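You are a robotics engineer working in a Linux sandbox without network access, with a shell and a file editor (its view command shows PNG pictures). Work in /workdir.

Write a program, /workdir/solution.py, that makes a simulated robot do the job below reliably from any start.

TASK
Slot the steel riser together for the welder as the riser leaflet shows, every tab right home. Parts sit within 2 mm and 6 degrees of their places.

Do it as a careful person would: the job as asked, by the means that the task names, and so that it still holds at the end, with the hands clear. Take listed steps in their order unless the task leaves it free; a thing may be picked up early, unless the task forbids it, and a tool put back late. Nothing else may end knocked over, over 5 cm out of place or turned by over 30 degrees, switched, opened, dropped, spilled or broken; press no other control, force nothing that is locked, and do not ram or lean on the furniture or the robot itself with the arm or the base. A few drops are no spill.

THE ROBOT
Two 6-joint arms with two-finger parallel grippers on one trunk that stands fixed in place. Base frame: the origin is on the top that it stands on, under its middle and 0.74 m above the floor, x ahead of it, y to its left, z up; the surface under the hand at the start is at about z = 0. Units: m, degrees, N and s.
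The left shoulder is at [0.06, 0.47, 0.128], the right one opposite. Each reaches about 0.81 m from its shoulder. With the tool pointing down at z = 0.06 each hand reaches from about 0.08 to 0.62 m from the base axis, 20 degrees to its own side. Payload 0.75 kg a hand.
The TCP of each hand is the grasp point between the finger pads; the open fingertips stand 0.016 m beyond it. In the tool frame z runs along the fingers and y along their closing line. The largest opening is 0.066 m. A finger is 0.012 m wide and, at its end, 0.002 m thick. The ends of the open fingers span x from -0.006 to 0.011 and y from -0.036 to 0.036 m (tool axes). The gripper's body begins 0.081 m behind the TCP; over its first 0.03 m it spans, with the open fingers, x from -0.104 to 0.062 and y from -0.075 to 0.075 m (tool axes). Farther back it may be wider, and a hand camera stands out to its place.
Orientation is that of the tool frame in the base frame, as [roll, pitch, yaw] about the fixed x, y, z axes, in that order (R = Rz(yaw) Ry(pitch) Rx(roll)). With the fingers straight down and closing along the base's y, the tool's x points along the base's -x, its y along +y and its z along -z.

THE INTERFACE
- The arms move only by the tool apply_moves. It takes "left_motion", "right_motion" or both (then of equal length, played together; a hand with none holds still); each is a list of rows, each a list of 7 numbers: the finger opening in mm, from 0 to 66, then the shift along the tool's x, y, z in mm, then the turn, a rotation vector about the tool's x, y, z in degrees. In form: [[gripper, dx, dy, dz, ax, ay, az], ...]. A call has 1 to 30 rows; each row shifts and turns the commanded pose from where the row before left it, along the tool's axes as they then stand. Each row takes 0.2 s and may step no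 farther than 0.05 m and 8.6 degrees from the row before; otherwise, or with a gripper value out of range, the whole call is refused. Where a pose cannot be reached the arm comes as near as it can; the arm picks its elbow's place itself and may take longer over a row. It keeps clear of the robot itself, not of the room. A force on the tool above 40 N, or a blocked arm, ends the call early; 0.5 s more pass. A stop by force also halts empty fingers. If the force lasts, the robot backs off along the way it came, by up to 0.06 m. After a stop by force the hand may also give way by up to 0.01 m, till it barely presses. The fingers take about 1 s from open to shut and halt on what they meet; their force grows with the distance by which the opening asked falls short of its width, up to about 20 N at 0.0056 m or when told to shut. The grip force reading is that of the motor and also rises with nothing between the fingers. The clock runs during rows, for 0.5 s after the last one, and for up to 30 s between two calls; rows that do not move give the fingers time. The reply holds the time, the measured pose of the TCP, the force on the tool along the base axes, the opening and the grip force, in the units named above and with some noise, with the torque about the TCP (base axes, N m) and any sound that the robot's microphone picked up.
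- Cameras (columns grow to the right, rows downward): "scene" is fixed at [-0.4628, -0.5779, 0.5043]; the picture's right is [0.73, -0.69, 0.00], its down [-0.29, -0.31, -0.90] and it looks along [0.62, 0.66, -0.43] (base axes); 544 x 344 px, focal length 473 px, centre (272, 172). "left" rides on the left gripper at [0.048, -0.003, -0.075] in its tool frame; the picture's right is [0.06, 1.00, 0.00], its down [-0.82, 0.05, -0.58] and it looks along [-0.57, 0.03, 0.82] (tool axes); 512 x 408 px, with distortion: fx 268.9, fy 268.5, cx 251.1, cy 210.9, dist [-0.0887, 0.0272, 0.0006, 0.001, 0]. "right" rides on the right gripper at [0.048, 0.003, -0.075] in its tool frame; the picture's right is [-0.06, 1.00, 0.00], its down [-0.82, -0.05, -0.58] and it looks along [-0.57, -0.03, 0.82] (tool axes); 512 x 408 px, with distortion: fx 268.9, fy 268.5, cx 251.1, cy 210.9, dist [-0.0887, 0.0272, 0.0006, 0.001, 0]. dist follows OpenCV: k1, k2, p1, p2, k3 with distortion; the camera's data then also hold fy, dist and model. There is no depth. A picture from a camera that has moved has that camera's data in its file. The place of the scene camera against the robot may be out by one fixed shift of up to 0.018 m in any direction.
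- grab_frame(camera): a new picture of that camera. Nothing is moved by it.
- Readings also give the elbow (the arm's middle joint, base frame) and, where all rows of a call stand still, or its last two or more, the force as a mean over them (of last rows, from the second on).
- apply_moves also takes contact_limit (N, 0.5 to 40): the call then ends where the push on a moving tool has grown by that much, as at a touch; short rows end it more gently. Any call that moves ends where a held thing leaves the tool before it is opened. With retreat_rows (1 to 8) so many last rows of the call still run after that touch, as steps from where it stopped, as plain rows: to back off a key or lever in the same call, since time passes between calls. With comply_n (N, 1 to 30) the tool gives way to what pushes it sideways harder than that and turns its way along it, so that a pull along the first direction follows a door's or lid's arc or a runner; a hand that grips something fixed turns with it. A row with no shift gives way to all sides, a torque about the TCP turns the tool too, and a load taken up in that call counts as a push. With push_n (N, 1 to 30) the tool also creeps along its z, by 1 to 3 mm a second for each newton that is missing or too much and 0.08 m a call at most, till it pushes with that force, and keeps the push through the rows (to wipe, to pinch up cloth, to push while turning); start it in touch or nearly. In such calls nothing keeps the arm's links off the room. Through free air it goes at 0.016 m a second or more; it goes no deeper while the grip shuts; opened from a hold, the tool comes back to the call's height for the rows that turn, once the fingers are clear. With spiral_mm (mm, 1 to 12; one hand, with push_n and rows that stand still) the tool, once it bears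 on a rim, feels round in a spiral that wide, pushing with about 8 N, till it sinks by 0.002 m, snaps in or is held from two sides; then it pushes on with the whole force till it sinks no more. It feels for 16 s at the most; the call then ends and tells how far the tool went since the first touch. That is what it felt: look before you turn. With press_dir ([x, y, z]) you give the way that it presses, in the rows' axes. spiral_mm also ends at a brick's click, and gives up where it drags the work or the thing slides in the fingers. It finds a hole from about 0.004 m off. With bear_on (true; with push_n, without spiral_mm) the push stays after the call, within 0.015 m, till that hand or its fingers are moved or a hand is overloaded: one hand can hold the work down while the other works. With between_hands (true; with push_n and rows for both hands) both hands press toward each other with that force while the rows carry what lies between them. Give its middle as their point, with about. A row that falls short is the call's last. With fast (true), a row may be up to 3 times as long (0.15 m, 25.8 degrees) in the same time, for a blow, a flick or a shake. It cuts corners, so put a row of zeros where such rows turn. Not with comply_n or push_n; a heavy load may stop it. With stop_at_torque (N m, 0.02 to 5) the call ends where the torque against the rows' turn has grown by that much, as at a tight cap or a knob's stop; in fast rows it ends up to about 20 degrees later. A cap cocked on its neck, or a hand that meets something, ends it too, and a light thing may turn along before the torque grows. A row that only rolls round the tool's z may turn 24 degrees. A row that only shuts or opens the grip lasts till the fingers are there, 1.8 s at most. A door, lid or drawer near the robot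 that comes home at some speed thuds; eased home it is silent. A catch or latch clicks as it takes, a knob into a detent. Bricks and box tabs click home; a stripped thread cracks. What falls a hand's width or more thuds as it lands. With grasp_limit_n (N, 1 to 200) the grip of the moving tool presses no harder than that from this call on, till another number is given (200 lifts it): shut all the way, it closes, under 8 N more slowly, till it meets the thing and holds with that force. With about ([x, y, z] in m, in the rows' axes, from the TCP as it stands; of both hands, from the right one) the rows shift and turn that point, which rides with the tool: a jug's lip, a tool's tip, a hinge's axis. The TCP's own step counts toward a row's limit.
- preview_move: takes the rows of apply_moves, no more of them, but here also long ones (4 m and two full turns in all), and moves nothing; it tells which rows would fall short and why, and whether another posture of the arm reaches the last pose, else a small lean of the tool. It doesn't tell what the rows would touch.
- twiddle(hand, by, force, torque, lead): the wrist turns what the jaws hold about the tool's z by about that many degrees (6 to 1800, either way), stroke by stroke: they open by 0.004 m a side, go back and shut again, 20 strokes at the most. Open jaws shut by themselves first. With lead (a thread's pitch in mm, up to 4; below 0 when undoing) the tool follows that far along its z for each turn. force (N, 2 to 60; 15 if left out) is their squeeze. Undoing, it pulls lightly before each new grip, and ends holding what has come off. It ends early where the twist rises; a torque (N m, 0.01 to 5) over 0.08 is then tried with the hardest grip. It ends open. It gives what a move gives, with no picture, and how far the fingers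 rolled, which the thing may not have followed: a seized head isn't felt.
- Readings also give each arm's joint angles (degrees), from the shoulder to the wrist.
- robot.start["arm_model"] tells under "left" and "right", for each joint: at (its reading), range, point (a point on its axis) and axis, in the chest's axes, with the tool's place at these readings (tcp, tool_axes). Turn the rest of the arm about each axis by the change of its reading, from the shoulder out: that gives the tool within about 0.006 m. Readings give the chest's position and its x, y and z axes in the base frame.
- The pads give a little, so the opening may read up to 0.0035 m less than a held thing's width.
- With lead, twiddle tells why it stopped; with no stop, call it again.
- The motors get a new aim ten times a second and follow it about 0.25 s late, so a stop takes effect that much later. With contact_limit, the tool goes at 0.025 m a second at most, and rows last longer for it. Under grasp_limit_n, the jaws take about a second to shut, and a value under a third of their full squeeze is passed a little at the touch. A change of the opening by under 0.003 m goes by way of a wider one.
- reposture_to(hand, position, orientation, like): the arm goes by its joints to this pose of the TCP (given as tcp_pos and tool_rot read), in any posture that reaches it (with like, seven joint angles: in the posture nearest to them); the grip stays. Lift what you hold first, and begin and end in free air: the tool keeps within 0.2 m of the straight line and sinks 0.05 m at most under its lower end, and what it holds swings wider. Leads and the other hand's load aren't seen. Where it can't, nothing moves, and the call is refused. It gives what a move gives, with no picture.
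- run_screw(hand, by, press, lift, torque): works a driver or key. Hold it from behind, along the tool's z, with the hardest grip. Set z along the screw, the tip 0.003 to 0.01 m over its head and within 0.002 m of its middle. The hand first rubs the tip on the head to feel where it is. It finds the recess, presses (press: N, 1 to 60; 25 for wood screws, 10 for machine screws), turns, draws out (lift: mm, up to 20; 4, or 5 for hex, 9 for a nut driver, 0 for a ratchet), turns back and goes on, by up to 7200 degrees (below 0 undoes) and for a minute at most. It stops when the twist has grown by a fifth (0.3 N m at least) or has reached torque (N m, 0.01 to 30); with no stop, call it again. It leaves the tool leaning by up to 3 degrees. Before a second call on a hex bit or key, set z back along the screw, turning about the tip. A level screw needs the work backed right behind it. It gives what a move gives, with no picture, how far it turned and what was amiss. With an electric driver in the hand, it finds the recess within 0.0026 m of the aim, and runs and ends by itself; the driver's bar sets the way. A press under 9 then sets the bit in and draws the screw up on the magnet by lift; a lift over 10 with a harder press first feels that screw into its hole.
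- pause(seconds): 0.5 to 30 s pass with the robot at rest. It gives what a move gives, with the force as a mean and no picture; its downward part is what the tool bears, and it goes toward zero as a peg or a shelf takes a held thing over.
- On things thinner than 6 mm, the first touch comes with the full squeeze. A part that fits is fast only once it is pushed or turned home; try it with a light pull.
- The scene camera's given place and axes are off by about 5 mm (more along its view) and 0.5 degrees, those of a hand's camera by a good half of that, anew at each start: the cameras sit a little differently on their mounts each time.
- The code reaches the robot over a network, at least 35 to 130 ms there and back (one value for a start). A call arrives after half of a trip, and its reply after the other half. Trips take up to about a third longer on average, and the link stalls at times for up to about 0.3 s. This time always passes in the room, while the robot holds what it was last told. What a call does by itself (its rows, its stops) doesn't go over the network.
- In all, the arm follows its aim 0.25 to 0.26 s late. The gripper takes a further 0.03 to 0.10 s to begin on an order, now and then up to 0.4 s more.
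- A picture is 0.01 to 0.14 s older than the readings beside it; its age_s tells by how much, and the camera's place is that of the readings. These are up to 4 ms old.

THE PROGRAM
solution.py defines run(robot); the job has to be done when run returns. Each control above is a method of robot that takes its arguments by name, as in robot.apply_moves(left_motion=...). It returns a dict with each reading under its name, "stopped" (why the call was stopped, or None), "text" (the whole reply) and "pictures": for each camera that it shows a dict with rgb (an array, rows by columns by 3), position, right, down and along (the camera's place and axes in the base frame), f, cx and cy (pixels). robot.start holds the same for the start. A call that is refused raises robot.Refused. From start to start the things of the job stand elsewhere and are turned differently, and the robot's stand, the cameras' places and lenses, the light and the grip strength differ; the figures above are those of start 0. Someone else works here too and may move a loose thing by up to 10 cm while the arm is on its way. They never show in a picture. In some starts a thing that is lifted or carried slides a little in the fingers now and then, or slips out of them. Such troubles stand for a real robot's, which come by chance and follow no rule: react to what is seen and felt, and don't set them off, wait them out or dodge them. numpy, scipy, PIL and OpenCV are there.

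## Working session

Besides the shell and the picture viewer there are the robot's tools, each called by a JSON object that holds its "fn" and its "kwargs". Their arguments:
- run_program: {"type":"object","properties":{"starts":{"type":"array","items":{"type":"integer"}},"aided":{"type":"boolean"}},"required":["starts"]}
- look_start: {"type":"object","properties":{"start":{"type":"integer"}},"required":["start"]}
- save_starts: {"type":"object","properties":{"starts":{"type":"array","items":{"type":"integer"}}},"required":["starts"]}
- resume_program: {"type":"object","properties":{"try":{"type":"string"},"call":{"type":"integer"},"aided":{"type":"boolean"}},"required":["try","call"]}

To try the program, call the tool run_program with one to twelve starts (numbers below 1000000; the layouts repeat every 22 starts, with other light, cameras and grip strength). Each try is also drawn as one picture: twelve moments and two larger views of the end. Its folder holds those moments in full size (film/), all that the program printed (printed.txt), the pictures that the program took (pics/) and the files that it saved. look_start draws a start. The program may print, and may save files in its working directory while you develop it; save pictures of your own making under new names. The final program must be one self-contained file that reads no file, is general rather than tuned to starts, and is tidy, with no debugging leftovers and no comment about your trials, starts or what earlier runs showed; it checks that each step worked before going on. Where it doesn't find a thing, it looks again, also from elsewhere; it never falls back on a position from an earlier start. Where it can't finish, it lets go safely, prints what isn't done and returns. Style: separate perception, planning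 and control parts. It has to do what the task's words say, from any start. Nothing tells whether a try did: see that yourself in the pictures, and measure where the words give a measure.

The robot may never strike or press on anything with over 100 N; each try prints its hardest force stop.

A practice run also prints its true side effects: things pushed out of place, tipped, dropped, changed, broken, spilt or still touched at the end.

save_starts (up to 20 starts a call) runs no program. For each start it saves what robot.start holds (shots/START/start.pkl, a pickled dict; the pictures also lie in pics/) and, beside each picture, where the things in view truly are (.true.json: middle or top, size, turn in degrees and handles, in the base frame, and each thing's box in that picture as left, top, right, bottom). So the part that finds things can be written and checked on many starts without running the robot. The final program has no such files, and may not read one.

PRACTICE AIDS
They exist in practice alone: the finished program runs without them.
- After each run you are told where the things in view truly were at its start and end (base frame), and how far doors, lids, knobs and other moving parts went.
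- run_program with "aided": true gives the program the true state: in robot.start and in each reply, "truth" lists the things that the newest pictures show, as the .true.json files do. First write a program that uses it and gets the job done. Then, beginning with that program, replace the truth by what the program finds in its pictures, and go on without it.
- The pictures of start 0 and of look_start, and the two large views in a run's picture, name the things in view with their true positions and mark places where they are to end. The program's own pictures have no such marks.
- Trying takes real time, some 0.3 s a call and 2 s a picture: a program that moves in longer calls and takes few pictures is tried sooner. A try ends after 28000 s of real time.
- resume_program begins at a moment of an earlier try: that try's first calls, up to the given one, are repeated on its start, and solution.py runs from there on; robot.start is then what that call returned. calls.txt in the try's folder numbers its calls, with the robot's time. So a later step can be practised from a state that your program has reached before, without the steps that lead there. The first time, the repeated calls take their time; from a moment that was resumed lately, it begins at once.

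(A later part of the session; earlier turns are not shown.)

```bash
cd /workdir && cat src/g_planning.py
```

```text
# ======================================================================================
# Planning: hand poses and ways between them that keep clear of everything.
# ======================================================================================

DOWN = turn("y", 180)


def hand_pose(position, yaw=0.0, pitch=0.0):
    """A tool pose with the fingers down. At yaw 0 its camera looks ahead; negative pitch lifts its gaze."""
    return pose(position) @ turn("z", yaw) @ turn("y", pitch) @ DOWN


def aimed(arm, target, yaw, pitch, distance, below=12.0):
    """A tool pose whose camera has a target at a distance, so many degrees to the clear side of its axis."""
    tool, seat = hand_pose((0, 0, 0), yaw, pitch), arm.model.seat
    spot = seat[:3, 3] + distance * (turn("y", below) @ seat)[:3, 2]
    return pose(target - apply(tool, spot)) @ tool


@dataclasses.dataclass
class Grasp:
    tool: np.ndarray  # in the part's frame
    width: float  # of the part between the pads
    opening: float  # of the fingers as they come and go
    price: float

    def stand_off(self, kind):
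        """How far back the hand has to be for its fingertips to be short of the part."""
        x, _, z = apply(inv(self.tool), kind.skin).T
        return FINGERTIP - z[np.abs(x - PAD_MIDDLE) < 20].min()


def grasps(kind, tilts):
    """The usual grasps, tilted about the closing line. The fingers stop short of what the part rests on."""
    opening = min(kind.width + (10 if kind.thin else 12), OPEN)
    for (x, z), tilt, spin in itertools.product(kind.grips, tilts, kind.spins):
        room = kind.depth if abs(tilt) < 90 else kind.height - z - 1.5
        depth = kind.depth if abs(tilt) == 90 else (room - PAD_HALF_WIDTH * np.sin(abs(tilt) * DEG)) / abs(np.cos(tilt * DEG))
        tool = shift(x, 0, z) @ turn("z", spin) @ turn("y", tilt) @ DOWN @ shift(-PAD_MIDDLE, 0, depth - FINGERTIP)
        yield Grasp(tool, kind.width, opening, abs(tilt) / 4 + np.hypot(*np.subtract((x, z), kind.grips[0])) / 2)


def pinches(kind, places, tilts):
    """Grasps from the side of a part that has fallen over. The fingers' lowest corners reach a little past its middle."""
    for (k, (x, z, slope, width, opening)), side, tilt, spin, short in itertools.product(enumerate(places), (1, -1), tilts, (90, -90), (0, 1.5)):
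        corner = shift(x, 0, z) @ turn("y", slope) @ turn("z", spin) @ shift(side * (short - (6.5 if kind.round else 2.3)))
        tool = corner @ turn("y", side * tilt) @ shift(side * PAD_HALF_WIDTH * np.sign(90 - tilt)) @ DOWN @ shift(-PAD_MIDDLE, 0, -FINGERTIP)
        yield Grasp(tool, width, opening, 12 + 4 * k + 5 * short)


def cheapest(plans):
    return min(filter(None, plans), key=lambda plan: plan.price, default=None)


@dataclasses.dataclass
class Transfer:
    """How one part gets to one seat."""

    price: float
    arm: object
    part: Part
    base: Body  # the sole plate, a rack or the table
    seat: np.ndarray  # in the frame of the base
    grasp: Grasp
    spin: float  # the turn about its axis with which the part is reckoned to lie
    turn: float  # the turn about its axis with which it goes into the seat


class Planner:
    """Judges poses and routes by their clearance from what is on the bench and from the other arm."""

    CRUISE = 150.0
    LOOK_BACK = 65.0
    MARGINS = (26.0, 12.0)

    def __init__(self, bench, arms):
        self.bench, self.arms = bench, arms
        self.setbacks = []  # the arms and joint readings with which something went wrong

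    def other(self, arm):
        return next(one for one in self.arms if one is not arm)

    @staticmethod
    def arm_body(arm, q, opening):
        tool, points, _ = arm.layout(q)
        return Body(arm.side, Shape(*whole_hand(round(opening)).hulls, rod(*apply(inv(tool), points[[2, 4]]), 40)), tool, halo=10.0)

    def obstacles(self, arm, but=(), other_at=None):
        other = self.other(arm)
        arm_poses = [other.q] if other_at is None else other_at
        bodies = [FIXTURES, *self.bench.bodies(), *(self.arm_body(other, q, other.gape) for q in arm_poses)]
        return [body for body in bodies if body not in but and body is not arm.held]

    @staticmethod
    def clearance(arm, q, obstacles, opening=None, enough=15.0):
        """The least distance, up to what is enough, from hand and forearm to obstacles and table.

        The hand is taken as it is, with its load, unless an opening is given for it.
        """
        tool, joints, _ = arm.layout(q)
        points = hand_skin(round(arm.gape if opening is None else opening))
        if arm.held is not None and opening is None:
            points = np.concatenate([points, apply(arm.grip, arm.held.kind.skin)])
        points = np.concatenate([apply(tool, points), np.linspace(joints[2], joints[4], 8)])
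        radii = np.append(np.zeros(len(points) - 8), np.full(8, 40.0))
        least = min(enough, 3 * points[:, 2].min())
        for body in obstacles:
            local = apply(inv(body.pose), points)
            low, high = body.shape.bounds
            reach = radii[:, None] + body.halo + least
            near = np.all((local > low - reach) & (local < high + reach), axis=1)
            for hull in body.shape.hulls if near.any() else ():
                least = min(least, (hull.distances(local[near]) - radii[near]).min() - body.halo)
        return least

    @staticmethod
    def line(arm, q, end):
        """Joint readings along the straight line from where q puts the tool to another pose."""
        start, joints = arm.layout(q)[0], []
        distance, angle = gap(start, end)
        count = int(max(distance / 28, angle / 7)) + 1
        for share in np.arange(1, count + 1) / count:
            q = arm.joints_for(blend(start, end, share), q)
            if q is None:
                return None
            joints.append(q)
        return joints

    @staticmethod
    def swing(arm, q, end, pace):
        """Joint readings evenly between two postures."""
        ways = [arm.layout(q + share * (end - q))[0] for share in np.linspace(0, 1, 7)]
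        distance, angle = np.sum([gap(a, b) for a, b in zip(ways, ways[1:])], axis=0)
        count = int(max(distance / pace, angle / 7.6)) + 1
        return [q + (end - q) * (k + 1) / count for k in range(count)]

    def route(self, arm, goal, other_at=None):
        """Joint readings from the arm's place to a goal: direct, or up, across and down; None if there is no way."""
        end, start = arm.joints_for(goal), arm.tool
        if end is None:
            return None
        obstacles = self.obstacles(arm, other_at=other_at)
        ends = [(at, self.clearance(arm, q, obstacles, enough=self.MARGINS[0])) for at, q in ((start, arm.q), (goal, end))]
        if ends[1][1] < 0:
            return None
        hang = 0 if arm.held is None else arm.held.kind.height
        hub = hand_pose((190, arm.sign * 230, 220), -90 * arm.sign)
        ways = [([], None, [])]
        for height, middle in itertools.product(self.CRUISE + hang + np.array([-40, 0, 60]), (None, hub)):
            ways.append(([shift(0, 0, max(height - start[2, 3], 0)) @ start], middle, [shift(0, 0, max(height - goal[2, 3], 0)) @ goal]))

        @functools.cache
        def joints_of(k):
            return self.way(arm, *ways[k], end, goal)

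        def roomy(q, margin):
            """Only near its ends may a route keep less than the margin."""
            tool = arm.layout(q)[0]
            needed = min(margin, *(room + margin / 120 * max(gap(tool, at)[0] - 25, 0) for at, room in ends))
            return self.clearance(arm, q, obstacles, enough=margin) >= needed - 2

        for margin, k in itertools.product(self.MARGINS, range(len(ways))):
            if joints_of(k) and all(roomy(q, margin) for q in joints_of(k)[:-1]):
                return joints_of(k)
        return None

    def way(self, arm, up, middle, down, end, goal):
        """Joint readings straight up, across and straight down, with a short rest at the corners."""
        pace = 45.0 if arm.held is None else 32.0
        joints = self.line(arm, arm.q, up[0]) if up else []
        over = arm.joints_for(down[0]) if down else end
        if joints is None or over is None:
            return None
        stops, joints = [over], joints + joints[-1:]
        if middle is not None:
            at_hub = arm.joints_for(middle)
            stops = [np.append(at_hub[:5], q[5]) for q in (arm.q, over)] + stops
        for stop in stops:
            joints += self.swing(arm, joints[-1] if joints else arm.q, stop, pace)
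        descent = self.line(arm, over, goal) if down else []
        return None if descent is None else joints + [over] * len(down) + descent

    def hands(self, arm, tools, opening):
        """The room that an arm takes in some poses."""
        return [self.arm_body(arm, q, opening) for q in map(arm.joints_for, tools) if q is not None]

    def keeps_off(self, arm, q, bodies, margin):
        return q is not None and self.clearance(arm, q, bodies, enough=margin) >= margin

    def bad_luck(self, arm, q):
        return sum(one is arm and then is not None and np.abs(q - then).max() < 18 * DEG for one, then in self.setbacks)

    def stances(self, arm, kind, at, grasp, obstacles):
        """The turns with which the hand can be on a part in some pose: price, turn and joint readings of each."""
        found = []
        for yaw in kind.turns:
            tool = at @ turn("z", yaw) @ grasp.tool
            q = arm.joints_for(tool) if tool[2, 2] < -0.45 and abs(tool[2, 1]) < (0.13 if kind.round else 0.8) else None
            away = [] if q is None else [arm.joints_for(far, q) for far in (tool @ shift(0, 0, -self.LOOK_BACK), shift(0, 0, 45) @ tool)]
            if q is None or any(one is None for one in away):
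                continue
            room = [self.clearance(arm, one, obstacles, grasp.opening, 10) for one in (q, *away)]
            if room[0] > 0.5 and min(room[1:]) > 4:
                stretch = np.linalg.norm(np.subtract(*arm.layout(q)[1][[1, 4]]))
                near_limit = np.maximum(12 - np.minimum(q - arm.chain.limits[:, 0], arm.chain.limits[:, 1] - q) / DEG, 0).sum()
                price = 30 - sum(room) + max(stretch - 480, 0) / 25 + near_limit / 3 + abs(q[5]) / DEG / 60
                found.append((price + 15 * self.bad_luck(arm, q), yaw, q))
        return found

    def holds(self, part, at=None, anyhow=False):
        """The ways to hold a part, as it is or once it has been put down in some pose: for fitting it, or anyhow.

        Each is an arm, a grasp, and a function that gives the stances from which the part is taken.
        """
        for arm in self.arms:
            if arm.held is part and at is None:
                return [(arm, dataclasses.replace(arm.grasp, tool=inv(arm.grip), price=0.0), lambda: [(0.0, 0, None)])]
        kind, at = part.kind, part.pose if at is None else at
        steep = (-48, 48, -90, 90, -135, 135) if anyhow else (-48, 48, -60, 60)
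        choice = list(grasps(kind, (0, -20, 20) + steep * kind.round))
        if lean(at) > 20 and anyhow:
            choice += pinches(kind, kind.pinches, (90,) + (50, 40, 125) * kind.thin)
        elif lean(at) > 20 and kind.thin:
            choice += pinches(kind, kind.pinches[:1], (50, 40))
        return [(arm, grasp, functools.cache(functools.partial(self.stances, arm, kind, at, grasp, self.obstacles(arm, [part], []))))
                for grasp, arm in itertools.product(choice, self.arms)]

    def transfer(self, part, base, seat, holds=None):
        """The easiest way to bring a part to a seat with one grasp, or None."""
        kind, best = part.kind, Transfer(np.inf, None, part, base, seat, None, 0, 0)
        for arm, grasp, picks in holds or self.holds(part):
            if best.price < 2 * grasp.price or not picks():
                continue
            places = self.stances(arm, kind, self.bench.place_of(kind, base, seat), grasp, self.obstacles(arm, [part], []))
            options = [(first + second + grasp.price + (0 if start is None else abs(end[5] - start[5]) / DEG / 90), spin, yaw, start, end)
                       for (first, spin, start), (second, yaw, end) in itertools.product(picks(), places)]
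            for price, spin, yaw, *postures in sorted(options, key=lambda option: option[0]):
                if price < best.price:
                    price += sum(arm.cramp(q, grasp.opening) for q in postures if q is not None)
                    best = Transfer(price, arm, part, base, seat, grasp, spin, yaw) if price < best.price else best
        return best if best.arm else None

    def next_step(self, kind):
        """What to do next with a kind's parts: bring one to its seat, or else to where it can be gripped afresh."""
        spare, seats = self.bench.spare(kind), self.bench.empty_seats(kind)
        for arm in self.arms:
            if arm.held is not None:
                onward = [self.transfer(arm.held, self.bench.sole, seat) for seat in seats if arm.held in spare and arm.fumbles < 2]
                return cheapest(onward) or (self.shunt(arm.held) if arm.fumbles < 4 else None) or self.lay_aside(arm.held)
        parts = [part for part in spare if part.base is self.bench.sole] or spare
        table = [[self.transfer(part, self.bench.sole, seat) for seat in seats] for part in parts]
        prices = np.array([[1e3 if plan is None else plan.price for plan in row] for row in table]).reshape(len(parts), len(seats))
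        direct = cheapest(table[i][j] for i, j in zip(*linear_sum_assignment(prices)))
        return direct if direct and direct.price < 45 else cheapest([direct, *map(self.shunt, parts)])

    def free_spots(self, part):
        """Places on the table with room for a part, roomiest and handiest first."""
        places = np.array([(x, side * y, 0.0) for x in range(-20, 290, 15) for y in range(110, 380, 15) for side in (-1, 1)])
        others = [body for body in (FIXTURES, *self.bench.bodies()) if body is not part]
        room = np.min([hull.distances(apply(inv(body.pose), places + 3 * UP)) for body in others for hull in body.shape.hulls], axis=0)
        room -= np.linalg.norm(np.subtract(*part.shape.bounds)) / 2
        merit = np.minimum(room, 35) + np.minimum(places[:, 0], 20) / 2 - np.abs(places[:, 1] - np.copysign(200, part.middle[1])) / 8
        poses = np.array([pose(place) for place in places[room > 8]]).reshape(-1, 4, 4)
        return best_apart(poses, merit[room > 8], np.zeros((1, 3)), 6, 60)

    def to_rack(self, part, holds=None):
        return cheapest(self.transfer(part, rack, slot, holds) for rack, slot in self.bench.empty_slots(part.kind))

    def shunt(self, part):
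        """A transfer to a rack, or to a free spot on the table from which the part can go on, or None."""
        kind, holds = part.kind, self.holds(part, anyhow=True)
        plans = [self.to_rack(part, holds)]
        postures = kind.postures(0, 45) * (not kind.thin) + kind.postures(90, 40) + kind.postures(-90, 40) * (len(kind.turns) == 1)
        for spot in self.free_spots(part):
            for at in [] if any(plans) else [spot @ posture for posture in postures]:
                first, then = self.transfer(part, TABLE, at, holds), self.holds(part, at)
                second = first and (self.transfer(part, self.bench.sole, self.bench.empty_seats(kind)[0], then) or self.to_rack(part, then))
                plans.append(second and dataclasses.replace(first, price=first.price + second.price))
        return cheapest(plans)

    def lay_aside(self, part):
        """A transfer that puts a held part down on the table just as it is held, or None."""
        resting = part.kind.at_rest(part.pose)
        return cheapest(self.transfer(part, TABLE, spot @ turn("z", yaw) @ resting) for spot in self.free_spots(part) for yaw in range(0, 360, 60))

    def hover_height(self, arm, tool, least=20):
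        """How far above a pose the hand with its load is clear of everything."""
        obstacles, reached = self.obstacles(arm, other_at=[]), 0
        for height in range(20, 120, 5):
            q = arm.joints_for(shift(0, 0, height) @ tool)
            reached = reached if q is None else height
            if q is not None and height >= least and self.clearance(arm, q, obstacles) > 11:
                break
        return reached

    def posts(self, plan, margin):
        """Poses from which the other hand can watch a part go in, keeping a margin from the first; best first."""
        arm, watcher, kind = plan.arm, self.other(plan.arm), plan.part.kind
        seated = self.bench.place_of(kind, plan.base, plan.seat) @ turn("z", plan.turn)
        part = Part(kind, shift(0, 0, kind.gates[-1] + 3) @ seated)
        tool, grasp = part.pose @ plan.grasp.tool, plan.grasp
        stations = [shift(0, 0, height) @ seated @ grasp.tool for height in (0, 45, 90)] + [seated @ grasp.tool @ shift(0, 0, -self.LOOK_BACK)]
        hands = self.hands(arm, stations, grasp.opening)
        things = self.obstacles(watcher, [plan.part], [])
        feet = adjoint_points(box_corners(*np.transpose(kind.shape.bounds))[::2])

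        def knowledge(eye, at, screens):
            view = eye.lens.imagined(at @ eye.model.seat)
            for screen in screens:
                view.screen_off(*screen)
            base = adjoint(inv(part.pose) @ plan.base.pose)
            of_part, of_base = (Sighting(view, body, [*things, part]).foreseen_doubt() for body in (part, plan.base))
            return np.linalg.inv(of_part + base @ of_base @ base.T)

        own, found = knowledge(arm, tool, [(fingers(grasp.width), tool)]), []
        for yaw, pitch, distance in itertools.product(range(0, 360, 15), (-12, -28, -44), (185, 210, 240, 275, 315)):
            post = aimed(watcher, apply(part.pose, (0, 0, kind.height / 4)), yaw, pitch, distance, 9)
            q = watcher.joints_for(post)
            if self.keeps_off(watcher, q, hands, margin) and self.keeps_off(watcher, q, things, 20):
                doubt = np.linalg.inv(own + knowledge(watcher, post, [(fingers(OPEN), post), (whole_hand(grasp.width), tool)]))
                found.append((np.einsum("nij,jk,nik", feet, doubt, feet) * (1 + 2 * self.bad_luck(watcher, q)), post))
        return [post for _, post in sorted(found, key=lambda pair: pair[0])]
```

```bash
cd /workdir && cat src/h_control.py
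```

```text
# ======================================================================================
# Control: the two arms.
# ======================================================================================


class Trouble(Exception):
    """A step did not work."""


class Astray(Trouble):
    """A thing is not where it was thought to be."""

    def __init__(self, body):
        super().__init__(f"the {body.name} is not where it was")
        self.body = body


class Impasse(Exception):
    """The job cannot go on."""


class Link:
    """The robot and its newest readings."""

    def __init__(self, robot):
        self.robot, self.reading = robot, robot.start
        self.arms = [Arm(self, side) for side in ("left", "right")]

    def ask(self, control, **arguments):
        try:
            return getattr(self.robot, control)(**arguments)
        except self.robot.Refused as refusal:
            raise Trouble(f"the robot refused a call: {refusal}") from refusal

    def act(self, control, **arguments):
        self.reading = self.ask(control, **arguments)
        for arm in self.arms:
            arm.read()
            if self.reading["stopped"]:
                arm.start_afresh()
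        return self.reading


class Arm:
    """One arm. Poses given to it and by it are true ones; its model turns them into motor terms."""

    # Friction gives each joint a dead band: it moves only once its aim leads it by about this much.
    DEAD_BAND = np.array([0.16, 0.75, 0.42, 0.18, 0.2, 0.2]) * DEG
    # The least error for which a joint's aim is taken across its dead band.
    WORTH_TURNING = np.array([0.04, 0.12, 0.18, 0.3, 0.25, 0.4]) * DEG
    # The usual middle of the dead band, which the arm's weight shifts.
    SAG = np.array([0, -0.5, -0.2, 0, 0, 0]) * DEG
    GAIN = 0.85

    def __init__(self, link, side):
        self.link, self.side, self.sign = link, side, 1 if side == "left" else -1
        self.motion = f"{side}_motion"
        start = link.reading
        self.chain = Chain(start["arm_model"][side], np.array(start["chest position"]) * 1000)
        self.lens = View(start["pictures"][side])
        self.model = ArmModel(self.chain, inv(self.read_pose()) @ self.lens.pose)
        self.q = self.chain.at.copy()
        self.aim = self.q.copy()
        self.band = self.DEAD_BAND.copy()
        self.way = np.zeros(6)  # the way in which each joint last moved
        self.lead = np.zeros(6)  # how far its aim led it then
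        self.unstrained = None  # band, way and lead from before the hand began to press on something
        self.opening = OPEN
        self.held, self.grasp, self.grip = None, None, None  # a part, how it was taken, and its pose in the tool frame
        self.fumbles = 0  # steps that have failed with this part in the fingers
        self.drift = np.eye(4)
        self.cramps = {}

    def value(self, name):
        return self.link.reading[f"{self.side}_{name}"]

    def read_pose(self):
        return pose(np.array(self.value("tcp_pos")) * 1000, Rotation.from_euler("xyz", self.value("tool_rot"), degrees=True).as_matrix())

    def read(self):
        """Joint angles from both the joint and the tool readings, which are rounded differently."""
        q = np.array(self.value("joint angles"))[self.chain.moving] * DEG
        tool, J = self.chain.jacobian(q)
        weight = 1 / spread(0.08, 0.04)
        rows = np.vstack([J * weight[:, None], np.eye(6) / (0.05 * DEG)])
        self.q = q + np.linalg.lstsq(rows, np.append(to_twist(inv(tool) @ self.read_pose()) * weight, np.zeros(6)), rcond=None)[0]
        if self.held is not None:
            self.held.pose = self.tool @ self.grip

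    @property
    def width(self):
        return self.value("width") * 1000

    @property
    def gape(self):
        return self.opening if self.held is None else self.grasp.width

    @property
    def bias(self):
        """How far each joint's aim is from its reading in the middle of its dead band."""
        return self.lead - self.way * self.band

    @property
    def tip(self):
        """The point, in the tool frame, that has to be in the right place."""
        return np.array([PAD_MIDDLE, 0, FINGERTIP]) if self.held is None else self.grip[:3, 3]

    @property
    def load(self):
        return 0.0 if self.held is None else self.held.kind.mass

    @property
    def tool(self):
        return self.drift @ self.model.tool(self.q, self.load)

    def layout(self, q):
        """The true tool pose, joint places and joint axes at some readings."""
        tool, points, axes = self.chain.layout(q + self.model.bend(q, self.load))
        return self.drift @ pose(self.model.errors[12:15]) @ tool, points, axes

    def joints_for(self, tool, seed=None):
        return self.model.reading_for(inv(self.drift) @ tool, seed, self.load)

    def cramp(self, q, opening):
        """A price for a posture near the arm's own foot, by how much nearer the robot would still let it go."""
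        tool, key = self.chain.forward(q), (opening, *np.round(q / DEG))
        to_foot = (self.chain.points[0] - tool[:3, 3]) * (1, 1, 0)
        if np.linalg.norm(to_foot) < 250 and key not in self.cramps:
            if self.held is None and self.opening != opening:
                self.set_fingers(opening)
            ends = [self.chain.inverse(pose(spare * (unit(to_foot) - 0.7 * UP)) @ tool, q) for spare in (0, 3, 6, 9, 12)]
            ends = list(itertools.takewhile(lambda end: end is not None, ends))
            rows = self.rows_through([*np.linspace(self.aim, q, 9)[1:-1], *ends], 100)
            short = re.search(r"fall short: row ([\d, ]*\d)", self.link.ask("preview_move", **{self.motion: rows})["text"])
            first = min([int(row) - 8 for row in short[1].split(",") if int(row) >= 8] + [len(ends)]) if short else len(ends)
            self.cramps[key] = (np.inf, 45, 22, 9, 3, 0)[first]
        return self.cramps.get(key, 0)

    def rows_through(self, aims, stride=1):
        rows, last = [], self.chain.forward(self.aim)
        for command in map(self.chain.forward, aims):
            distance, angle = gap(last, command)
            count = int(max(distance / 49, angle / 8.4) / stride) + 1
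            for part in [blend(last, command, (k + 1) / count) for k in range(count)]:
                twist = to_twist(inv(last) @ part)
                rows.append([float(v) for v in (self.opening, *twist[:3], *(twist[3:] / DEG))])
                last = part
        return rows

    def send(self, aims, gently=False):
        """Give the motors some aims (joint angles) in turn; whether the robot took all of them as they were.

        Gentle moves are steadier, and yield to a hard push.
        """
        rows = self.rows_through(aims)
        options = {"comply_n": 30} if gently and all(np.abs(row[1:4]).max() > 0.05 for row in rows) else {}
        for first in range(0, len(rows), 30):
            reply = self.link.act("apply_moves", **{self.motion: rows[first:first + 30]}, **options)
            if reply["stopped"] or "out of reach" in reply["text"]:
                self.start_afresh()
                if reply["stopped"] or gap(*map(self.chain.forward, (self.q + self.bias, aims[-1])))[0] > 15:
                    raise Trouble(f"the {self.side} arm was stopped: {reply['stopped'] or 'out of reach'}")
                return False
        self.aim = aims[-1]
        if any(arm.let_slip() for arm in self.link.arms):
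            raise Trouble("a part has left the fingers")
        return True

    def unfold(self):
        """Bend an elbow that is nearly straight. With the wrist held at its stop, it can only give the right way."""
        if self.q[2] < 25 * DEG:
            q = np.where(np.arange(6) == 4, self.chain.limits[:, 1], self.q)
            self.send([q + np.array([0, -1, 2, 0, 0, 0]) * bend * DEG for bend in range(0, 21, 2)])
            self.start_afresh()

    def start_afresh(self):
        """After a call that ended early, the robot counts rows from where the arm has got to."""
        self.aim, self.way, self.lead = self.q.copy(), np.zeros(6), self.SAG
        self.unstrained = None

    def let_slip(self):
        return self.held is not None and self.width < 2.5

    def follow(self, joints, gently=False):
        """Go along some joint readings, with each joint's aim leading it by its dead band.

        The robot's sum of the rows may wander from ours, so half of any unusual bias is put down to that.
        """
        wander = (self.bias - self.SAG) / 2
        self.aim, self.lead = self.aim - wander, self.lead - wander
        aims, way, bias = [], self.way, self.bias
        for last, q in zip([self.q, *joints], joints):
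            way = np.where(np.abs(q - last) > 2 * self.WORTH_TURNING, np.sign(q - last), way)
            aims.append(q + bias + way * self.band)
        if self.send(aims, gently):
            self.way, self.lead = way, self.aim - self.q

    def nudge(self, tool):
        """One small step toward a pose, learning about the dead bands from how it goes."""
        if gap(self.tool, tool)[1] < 0.6:
            tool = pose(apply(tool, self.tip) - self.tool[:3, :3] @ self.tip, self.tool[:3, :3])
        goal = self.joints_for(tool, self.q)
        if goal is None:
            raise Trouble(f"the {self.side} arm cannot reach far enough")
        error, before = goal - self.q, self.q
        wanted = np.sign(error) * (np.abs(error) > self.WORTH_TURNING)
        lead = np.where((wanted == 0) & (self.way != 0), self.aim - self.q, self.lead + 0.9 * (wanted - self.way) * self.band)
        if not self.send([self.q + self.GAIN * error + lead], True):
            return
        lead, slid = self.aim - self.q, (self.q - before) * np.sign(error) > np.clip(np.abs(error) / 3, 0.03 * DEG, 0.1 * DEG)
        band = np.clip((self.lead - lead) * self.way / 2, 0.4 * self.DEAD_BAND, 1.7 * self.DEAD_BAND)
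        turned = wanted * self.way < 0
        self.band = np.where(turned & (slid | (band > 0.9 * self.band)), (self.band + band * np.where(slid, 1, 1.3)) / 2, self.band)
        onward = (np.sign(error) * self.way >= 0) & ((lead - self.lead) * np.sign(error) > 0)
        fresh = slid & ((wanted != 0) | (np.sign(error) == self.way)) | onward
        self.way, self.lead = np.where(fresh, np.sign(error), self.way), np.where(fresh, lead, self.lead)

    def miss(self, tool):
        """How far the tip is from where a pose would have it: sideways and upward (mm), and in angle (degrees)."""
        x, y, z = apply(self.tool, self.tip) - apply(tool, self.tip)
        return np.hypot(x, y), z, gap(self.tool, tool)[1]

    def creep(self, tool, step, tolerance=None):
        """Go straight to a pose in steps, correcting by the readings."""
        start = self.tool
        count = max(round(np.linalg.norm(apply(start, self.tip) - apply(tool, self.tip)) / step), 1)
        for k in range(1, count + 1):
            self.nudge(pose((1 - k / count) * (apply(start, self.tip) - apply(tool, self.tip))) @ tool)
        for _ in range(5 if tolerance else 0):
            aside, above, angle = self.miss(tool)
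            if max(aside, abs(above) / 1.5, angle / 1.2) > tolerance:
                self.nudge(tool)

    def sink(self, tool, step=3.0, patience=9.0):
        """Go down to a pose in steps, steering sideways, unless something holds the hand up by so many mm."""
        lost = 0.0
        while self.miss(tool)[1] > step / 3 and lost < patience:
            if lost < 1.5:
                self.unstrained = self.band, self.way, self.lead
            above = self.miss(tool)[1]
            drop = min(step, max(above, 2.0))
            self.nudge(shift(0, 0, above - drop) @ tool)
            lost = max(lost + self.GAIN * drop - (above - self.miss(tool)[1]), 0.0)
        if lost < 3:
            self.unstrained = None

    def ease(self):
        """Stop pressing on what has held the hand up."""
        if self.unstrained is not None:
            (self.band, self.way, self.lead), self.unstrained = self.unstrained, None
            self.send([self.q + self.bias], True)

    def feel(self):
        """Press the held part down lightly, and feel round for the hole that it has missed."""
        down = (-UP @ self.tool[:3, :3]).tolist()
        self.link.act("apply_moves", **{self.motion: [[0.0] * 7] * 3}, push_n=6, spiral_mm=4, press_dir=down)
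        self.start_afresh()

    def set_fingers(self, opening):
        self.opening = opening
        self.send([self.aim] * 2)

    def take(self, part, grasp):
        """Shut the fingers on a part, which the pads then centre and square up."""
        tool = self.tool
        self.set_fingers(0.0)
        if not -4 < self.width - grasp.width < 2:
            self.set_fingers(grasp.opening)
            raise Astray(part)
        off = to_twist(inv(tool @ PADS) @ part.pose @ grasp.tool @ PADS) * (1, 0, 1, 0, 1, 0)
        self.held, self.grasp, self.grip = part, grasp, PADS @ from_twist(off) @ inv(grasp.tool @ PADS)
        self.fumbles, part.base = 0, None

    def release(self):
        self.held = None
        self.set_fingers(self.grasp.opening)

    def picture(self):
        """A view from the hand's camera, with the fingers of both hands screened off."""
        view = View(self.link.ask("grab_frame", camera=self.side)["pictures"][self.side])
        view.pose = self.tool @ self.model.seat
        for arm in self.link.arms:
            shape = (fingers if arm is self else whole_hand)(round(max(arm.width, 0)))
            view.screen_off(shape, arm.tool)
            view.blank(shape, arm.tool)
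        return view

    def seen_from(self, view):
        """Take a fitted view from the hand's camera as the truth about the hand, and about what it holds."""
        self.drift = view.pose @ inv(self.model.camera(self.q, self.load)[0])
        if self.held is not None:
            self.grip = inv(self.tool) @ self.held.pose
```

```bash
cd /workdir && cat src/i_job.py
```

```text
# ======================================================================================
# Control: the job.
# ======================================================================================

# A look is a place (x, distance from the middle toward the arm's own side), a yaw toward the middle and a pitch;
# then, if not the usual ones, the camera's distance and the degrees by which the place is off its axis.
FIRST_LOOKS = ((140, 40, 90, 10, 330, 5), (140, 80, 50, 0, 330, 5), (100, 0, 110, -10, 330, 5), (200, 120, 70, 10, 330, 5))
SURVEY_LOOKS = ((150, 250, 90, 5), (230, 160, 20, 0), (230, 310, 20, 0), (60, 290, 90, 5), (40, 160, 110, 0))
SECOND_LOOKS = ((130, 60, 60, -5), (130, 230, 20, -10), (270, 220, 70, 0), (170, 330, -20, 0), (20, 210, 150, -10))
# Looks without their place: at the bare sole plate, at where something was last seen (two rounds), at the finished work.
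CALIBRATION_LOOKS = ((90, 5, 200, 5), (90, -25, 220, 10), (30, 0, 210, 15), (150, 0, 210, 15))
NEAR_LOOKS = (((90, 0), (20, -5), (150, -5), (-30, 10)), ((55, -20), (120, -20), (0, 15), (90, 20)))
LAST_LOOKS = ((65, -35, 280, 8), (115, -35, 280, 8))
# The middles of the patches in which the bench is searched closely.
PATCHES = np.array([(x, side * y, 0.0) for y in (70, 210, 340) for x in (250, 130, 10) for side in (1, -1)])
# Where a hand waits (x, distance from the middle, height, yaw toward the middle).
RESTS = ((170, 260, 230, 90), (230, 360, 250, 30), (110, 300, 300, 160), (250, 420, 330, 0))
# How many steps in a row may pass without another part going home.
PATIENCE = 14


class Job:
    def __init__(self, robot):
        self.link = Link(robot)
        self.arms = self.link.arms
        self.bench = Bench()
        self.planner = Planner(self.bench, self.arms)
        self.calibration = Calibration([arm.model for arm in self.arms])
        self.surveyed = self.inspected = False

    # Getting about

    def reach(self, arm, goal):
        """Go to a pose if there is a way."""
        arm.drift = np.eye(4)
        route = self.planner.route(arm, goal)
        if route is not None:
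            arm.follow(route)
        return route is not None

    def rests(self, arm):
        poses = [hand_pose((x, y * arm.sign, z), -yaw * arm.sign) for x, y, z, yaw in RESTS]
        return [(at, q) for at, q in zip(poses, map(arm.joints_for, poses)) if q is not None]

    def park(self, *arms):
        for arm in arms:
            any(self.reach(arm, at) for at, _ in self.rests(arm))

    def go(self, arm, goal, then=()):
        """Go to a pose, with the other arm making way for it and for the poses that are to follow."""
        other, room = self.planner.other(arm), self.planner.hands(arm, [goal, *then], OPEN)
        if self.planner.keeps_off(other, other.q, room, 15) and self.reach(arm, goal):
            return
        for at, q in self.rests(other):
            if self.planner.keeps_off(other, q, room, 25) and self.planner.route(arm, goal, [q]) and self.reach(other, at) and self.reach(arm, goal):
                return
        self.planner.setbacks.append((arm, arm.joints_for(goal)))
        raise Trouble(f"the {arm.side} hand has no way to its goal")

    def slide(self, arm, goal):
        """Go straight to a pose nearby."""
        joints = self.planner.line(arm, arm.q, goal)
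        if joints is None:
            raise Trouble(f"the {arm.side} arm cannot reach far enough")
        arm.follow(joints, True)

    def withdraw(self, arm):
        """Lift the held part clear, or draw the empty fingers back."""
        if arm.held is None:
            arm.creep(arm.tool @ shift(0, 0, -18), 6)
            self.slide(arm, arm.tool @ shift(0, 0, -30))
        else:
            arm.creep(shift(0, 0, 15) @ arm.tool, 5)
            self.slide(arm, shift(0, 0, self.planner.hover_height(arm, arm.tool)) @ arm.tool)

    # Finding things

    def turn_to(self, arm, x, y, yaw, pitch, distance=290, below=12):
        """Aim a hand's camera at a place on the bench, with the fingers out of its way, if it can get there."""
        arm.opening = OPEN
        return self.reach(arm, aimed(arm, np.array([x, y * arm.sign, 0]), -yaw * arm.sign, pitch, distance, below))

    @staticmethod
    def looks_at(arm, point, sides):
        return [(point[0], point[1] * arm.sign, *side) for side in sides]

    def views_from(self, arm, looks):
        for look in looks:
            if self.turn_to(arm, *look):
                yield arm.picture()

    def calibrate(self, arm, view):
        """Improve the arms' models by a view of the sole plate; whether the view shows that plate."""
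        if self.bench.sole is None and not self.bench.find_sole(view):
            return False
        earlier = sum(record[0] is arm.model for record in self.calibration.records)
        fit = register(view, [self.bench.sole], [], (75, 24, 15, 9)[min(earlier, 3)])
        share, count = fit.agreement()
        if share < 0.45 or count < 100:
            return False
        self.calibration.add(arm.model, arm.q, inv(self.bench.sole.pose) @ view.pose, fit.doubt(view))
        self.calibration.solve(self.bench.sole)
        return True

    def survey(self):
        """Calibrate both arms on the sole plate, and find everything on the bench."""
        for arm in self.arms:
            arm.unfold()
            self.park(arm)
        shots = []
        for arm in self.arms:
            first = next((view for view in self.views_from(arm, FIRST_LOOKS) if self.calibrate(arm, view)), None)
            if first is None:
                raise Impasse(f"the {arm.side} hand's camera does not find the sole plate")
            shots.append((arm, arm.q, first))
            for view in self.views_from(arm, self.looks_at(arm, self.bench.sole.pose[:3, 3], CALIBRATION_LOOKS)):
                self.calibrate(arm, view)
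            for view in self.views_from(arm, SURVEY_LOOKS):
                self.calibrate(arm, view)
                shots.append((arm, arm.q, view))
            self.park(arm)
        for arm, q, view in shots:
            view.pose = arm.model.camera(q)[0]
        self.bench.take_stock([view for _, _, view in shots])
        self.surveyed = True

    def tour(self, looks):
        """Views from some looks for each arm, as far as the free hands can get there."""
        views = []
        for arm, own in zip(self.arms, looks):
            if own and arm.held is None:
                self.park(self.planner.other(arm))
                views += self.views_from(arm, own)
        return views

    def round_at(self, centre, sides):
        return centre, [self.looks_at(arm, centre, sides) * int(arm.sign * centre[1] > -100) for arm in self.arms]

    def rounds(self):
        """The rounds of a search: where things were last seen, then all over the bench, the second time patch by patch."""
        wide = [(None, [looks] * 2) for looks in (SECOND_LOOKS, SURVEY_LOOKS)]
        for centre, looks in [self.round_at(patch, NEAR_LOOKS[0]) for patch in PATCHES] if self.bench.searches else wide:
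            while self.bench.leads:
                lead = self.bench.leads.pop()
                yield from (self.round_at(lead, sides) for sides in NEAR_LOOKS)
            yield centre, looks

    def search(self):
        """Look for all that is missing."""
        for centre, looks in self.rounds():
            views = [] if self.bench.complete() else self.tour(looks)
            if views:
                self.bench.take_stock(views, centre)
        self.bench.astray.clear()
        self.bench.searches += 1

    def look(self, arms, base, part, hints=()):
        """Measure a part and what holds it, and the hands against them."""
        views, bodies = [arm.picture() for arm in arms], self.bench.bodies()
        pads = None if arms[0].held is None else inv(arms[0].grip) @ PADS
        before = [body.pose for body in bodies]
        for body, share in zip((base, part), self.bench.examine(views, base, part, pads, hints)):
            if share < 0.4:
                set_poses(bodies, before)
                raise Astray(body)
        for arm, view in zip(arms, views):
            arm.seen_from(view)

    def inspect(self):
        """Look the work over twice with both hands, and count as lost any part that is amiss both times."""
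        findings = []
        for side in LAST_LOOKS:
            arms = [arm for arm in self.arms if self.turn_to(arm, *self.looks_at(arm, self.bench.sole.pose[:3, 3], [side])[0])]
            findings.append(self.bench.amiss([arm.picture() for arm in arms]) if arms else [])
        for part in findings[0]:
            if part in findings[1]:
                self.bench.lose(part)
        self.inspected = self.bench.next_kind() is None

    # Moving parts

    def pick(self, plan):
        arm, part, grasp = plan.arm, plan.part, plan.grasp
        part.pose = part.pose @ turn("z", plan.spin)
        tool = part.pose @ grasp.tool
        arm.opening = grasp.opening
        self.go(arm, tool @ shift(0, 0, -Planner.LOOK_BACK), [tool, shift(0, 0, 50) @ tool])
        for back, step, tolerance in ((grasp.stand_off(part.kind) + 10, 12, 1.5), (0, 5, 0.8)):
            self.look([arm], part.base or part, part, [part.pose] * (part.base is self.bench.sole))
            arm.creep(part.pose @ grasp.tool @ shift(0, 0, -back), step, tolerance)
        if np.hypot(*arm.miss(part.pose @ grasp.tool)[:2]) > 3.5:
            raise Trouble(f"the {arm.side} hand does not get to the {part.name}")
        arm.take(part, grasp)
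        self.withdraw(arm)

    def seated(self, plan):
        return self.bench.place_of(plan.part.kind, plan.base, plan.seat) @ turn("z", plan.turn)

    def over_seat(self, plan, height, inward=0.0):
        """The tool pose that holds the part at some height over its seat."""
        at = self.seated(plan)
        aside = inward * unit(plan.base.pose[:3, 3] - at[:3, 3]) if plan.base is self.bench.sole else 0
        return pose(height * UP + aside) @ at @ inv(plan.arm.grip)

    def bring_over(self, plan):
        plan.arm.drift, kind = np.eye(4), plan.part.kind
        low = self.over_seat(plan, 0, kind.inward)
        self.go(plan.arm, shift(0, 0, self.planner.hover_height(plan.arm, low, kind.gates[0] + 22)) @ low, [low])

    def watch(self, plan, hints=()):
        """Measure the part against the work from both hands; how high it is over its seat."""
        self.look([plan.arm, self.planner.other(plan.arm)], plan.base, plan.part, hints)
        return self.bench.off_seat(plan.part, plan.base, plan.seat)[1]

    def lower(self, plan, height, feeling):
        """Lower the part to a height over its seat, if need be feeling for the way in; whether it got there."""
        arm, hints = plan.arm, [self.seated(plan)] * (height < 0)
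        for _ in range(3):
            arm.sink(self.over_seat(plan, height), 2.6 if height < 0 else 3.0)
            above = self.watch(plan, hints)
            arm.ease()
            if above < max(height + 4, 2.5):
                return True
            if min(abs(above - gate) for gate in plan.part.kind.gates) < 3:
                if not feeling:
                    break
                feeling = False
                arm.feel()
                self.watch(plan, hints)
        return False

    def insert(self, plan, feeling):
        """Bring the held part down into its seat, lining it up over each gate; whether it got home."""
        arm, kind = plan.arm, plan.part.kind
        arm.creep(self.over_seat(plan, kind.gates[0] + 14, kind.inward), 7, 2.5)
        self.watch(plan)
        for gate in kind.gates:
            if not self.lower(plan, gate + 3.5, feeling):
                return False
            for _ in range(2):
                aside, _, angle = arm.miss(self.over_seat(plan, 0))
                if aside > 1.3 or angle > 1.5:
                    arm.creep(self.over_seat(plan, gate + 3), 3, 0.7)
                    self.watch(plan)
        return self.lower(plan, -1.5, feeling)

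    def let_go(self, plan):
        plan.part.base = None if plan.base is TABLE else plan.base
        plan.arm.release()
        self.withdraw(plan.arm)

    def set_down(self, plan):
        """Lower the held part till the table bears it."""
        self.bring_over(plan)
        plan.arm.creep(self.over_seat(plan, 12), 7, 2.5)
        plan.arm.sink(self.over_seat(plan, 3))
        plan.arm.sink(self.over_seat(plan, -4), 2.0, 3.5)
        plan.arm.ease()
        self.let_go(plan)
        plan.part.pose = self.seated(plan)

    def place(self, plan):
        """Put the held part into its seat under the other hand's eye, and check that it stays home."""
        part, watcher = plan.part, self.planner.other(plan.arm)
        watcher.opening = OPEN
        self.bring_over(plan)
        if not any(self.reach(watcher, post) for margin in (20, 10) for post in self.planner.posts(plan, margin)[:12]):
            raise Trouble("the other hand finds no place to watch from")
        self.watch(plan)
        if not any(self.insert(plan, feeling) for feeling in (False, True)):
            raise Trouble(f"the {part.name} does not go home")
        self.let_go(plan)
        self.watch(plan, [self.seated(plan)])
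        if not self.bench.is_home(part, plan.base, plan.seat):
            raise Trouble(f"the {part.name} is not home")
        if plan.base is self.bench.sole:
            part.seat = plan.seat
            self.planner.setbacks.clear()

    def carry_out(self, plan):
        if plan.arm.held is None:
            self.pick(plan)
        (self.set_down if plan.base is TABLE else self.place)(plan)

    # The course of the job

    def advance(self):
        """Take the next step that the job needs."""
        bench, kind = self.bench, self.bench.next_kind()
        if not self.surveyed:
            self.survey()
        elif not bench.complete() and bench.searches < (1 if bench.spare(kind) else 2):
            self.search()
        elif kind is None:
            self.inspect()
        elif not bench.spare(kind):
            raise Impasse(f"no {kind.name} is to be found")
        else:
            plan = self.planner.next_step(kind)
            if plan is None:
                raise Impasse(f"no {kind.name} can be brought to its seat")
            self.carry_out(plan)

    def regroup(self, trouble):
        """After a step that failed: see what the hands still hold, learn from it, and take them clear."""
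        self.link.act("pause", seconds=1.0)
        slipped = [arm for arm in self.arms if arm.let_slip()]
        if not slipped:
            self.planner.setbacks += [(arm, arm.q) for arm in self.arms]
            if isinstance(trouble, Astray) and all(arm.held is not trouble.body for arm in self.arms):
                self.bench.lose(trouble.body)
        for arm in slipped:
            self.bench.lose(arm.held)
            arm.held = None
        for arm in self.arms:
            arm.fumbles += 1
            with contextlib.suppress(Trouble):
                arm.ease()
                if arm.tool[2, 3] < Planner.CRUISE:
                    self.withdraw(arm)

    def attempt(self, step, *arguments):
        try:
            step(*arguments)
        except Trouble as trouble:
            self.regroup(trouble)

    def wind_up(self):
        """Put down whatever is still held, take the hands clear, and tell what is not done."""
        for arm, planning in itertools.product(self.arms, (self.planner.to_rack, self.planner.lay_aside, self.planner.lay_aside)):
            plan = arm.held and planning(arm.held)
            if plan:
                self.attempt(self.carry_out, plan)
        for arm in self.arms:
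            self.attempt(self.park, arm)
        undone = [kind.name for kind in LEAFLET_ORDER for _ in self.bench.empty_seats(kind)]
        print(f"Not fitted: {', '.join(undone)}." if undone else "All parts of the riser are home.")

    def run(self):
        most, idle = 0, 0
        try:
            while not self.inspected:
                self.attempt(self.advance)
                home = sum(part.seat is not None for part in self.bench.parts)
                most, idle = max(most, home), 0 if home > most else idle + 1
                if idle > PATIENCE:
                    raise Impasse("too many steps in a row have failed")
        except Impasse as impasse:
            print(f"Giving up: {impasse}.")
        finally:
            self.wind_up()


def run(robot):
    Job(robot).run()
```

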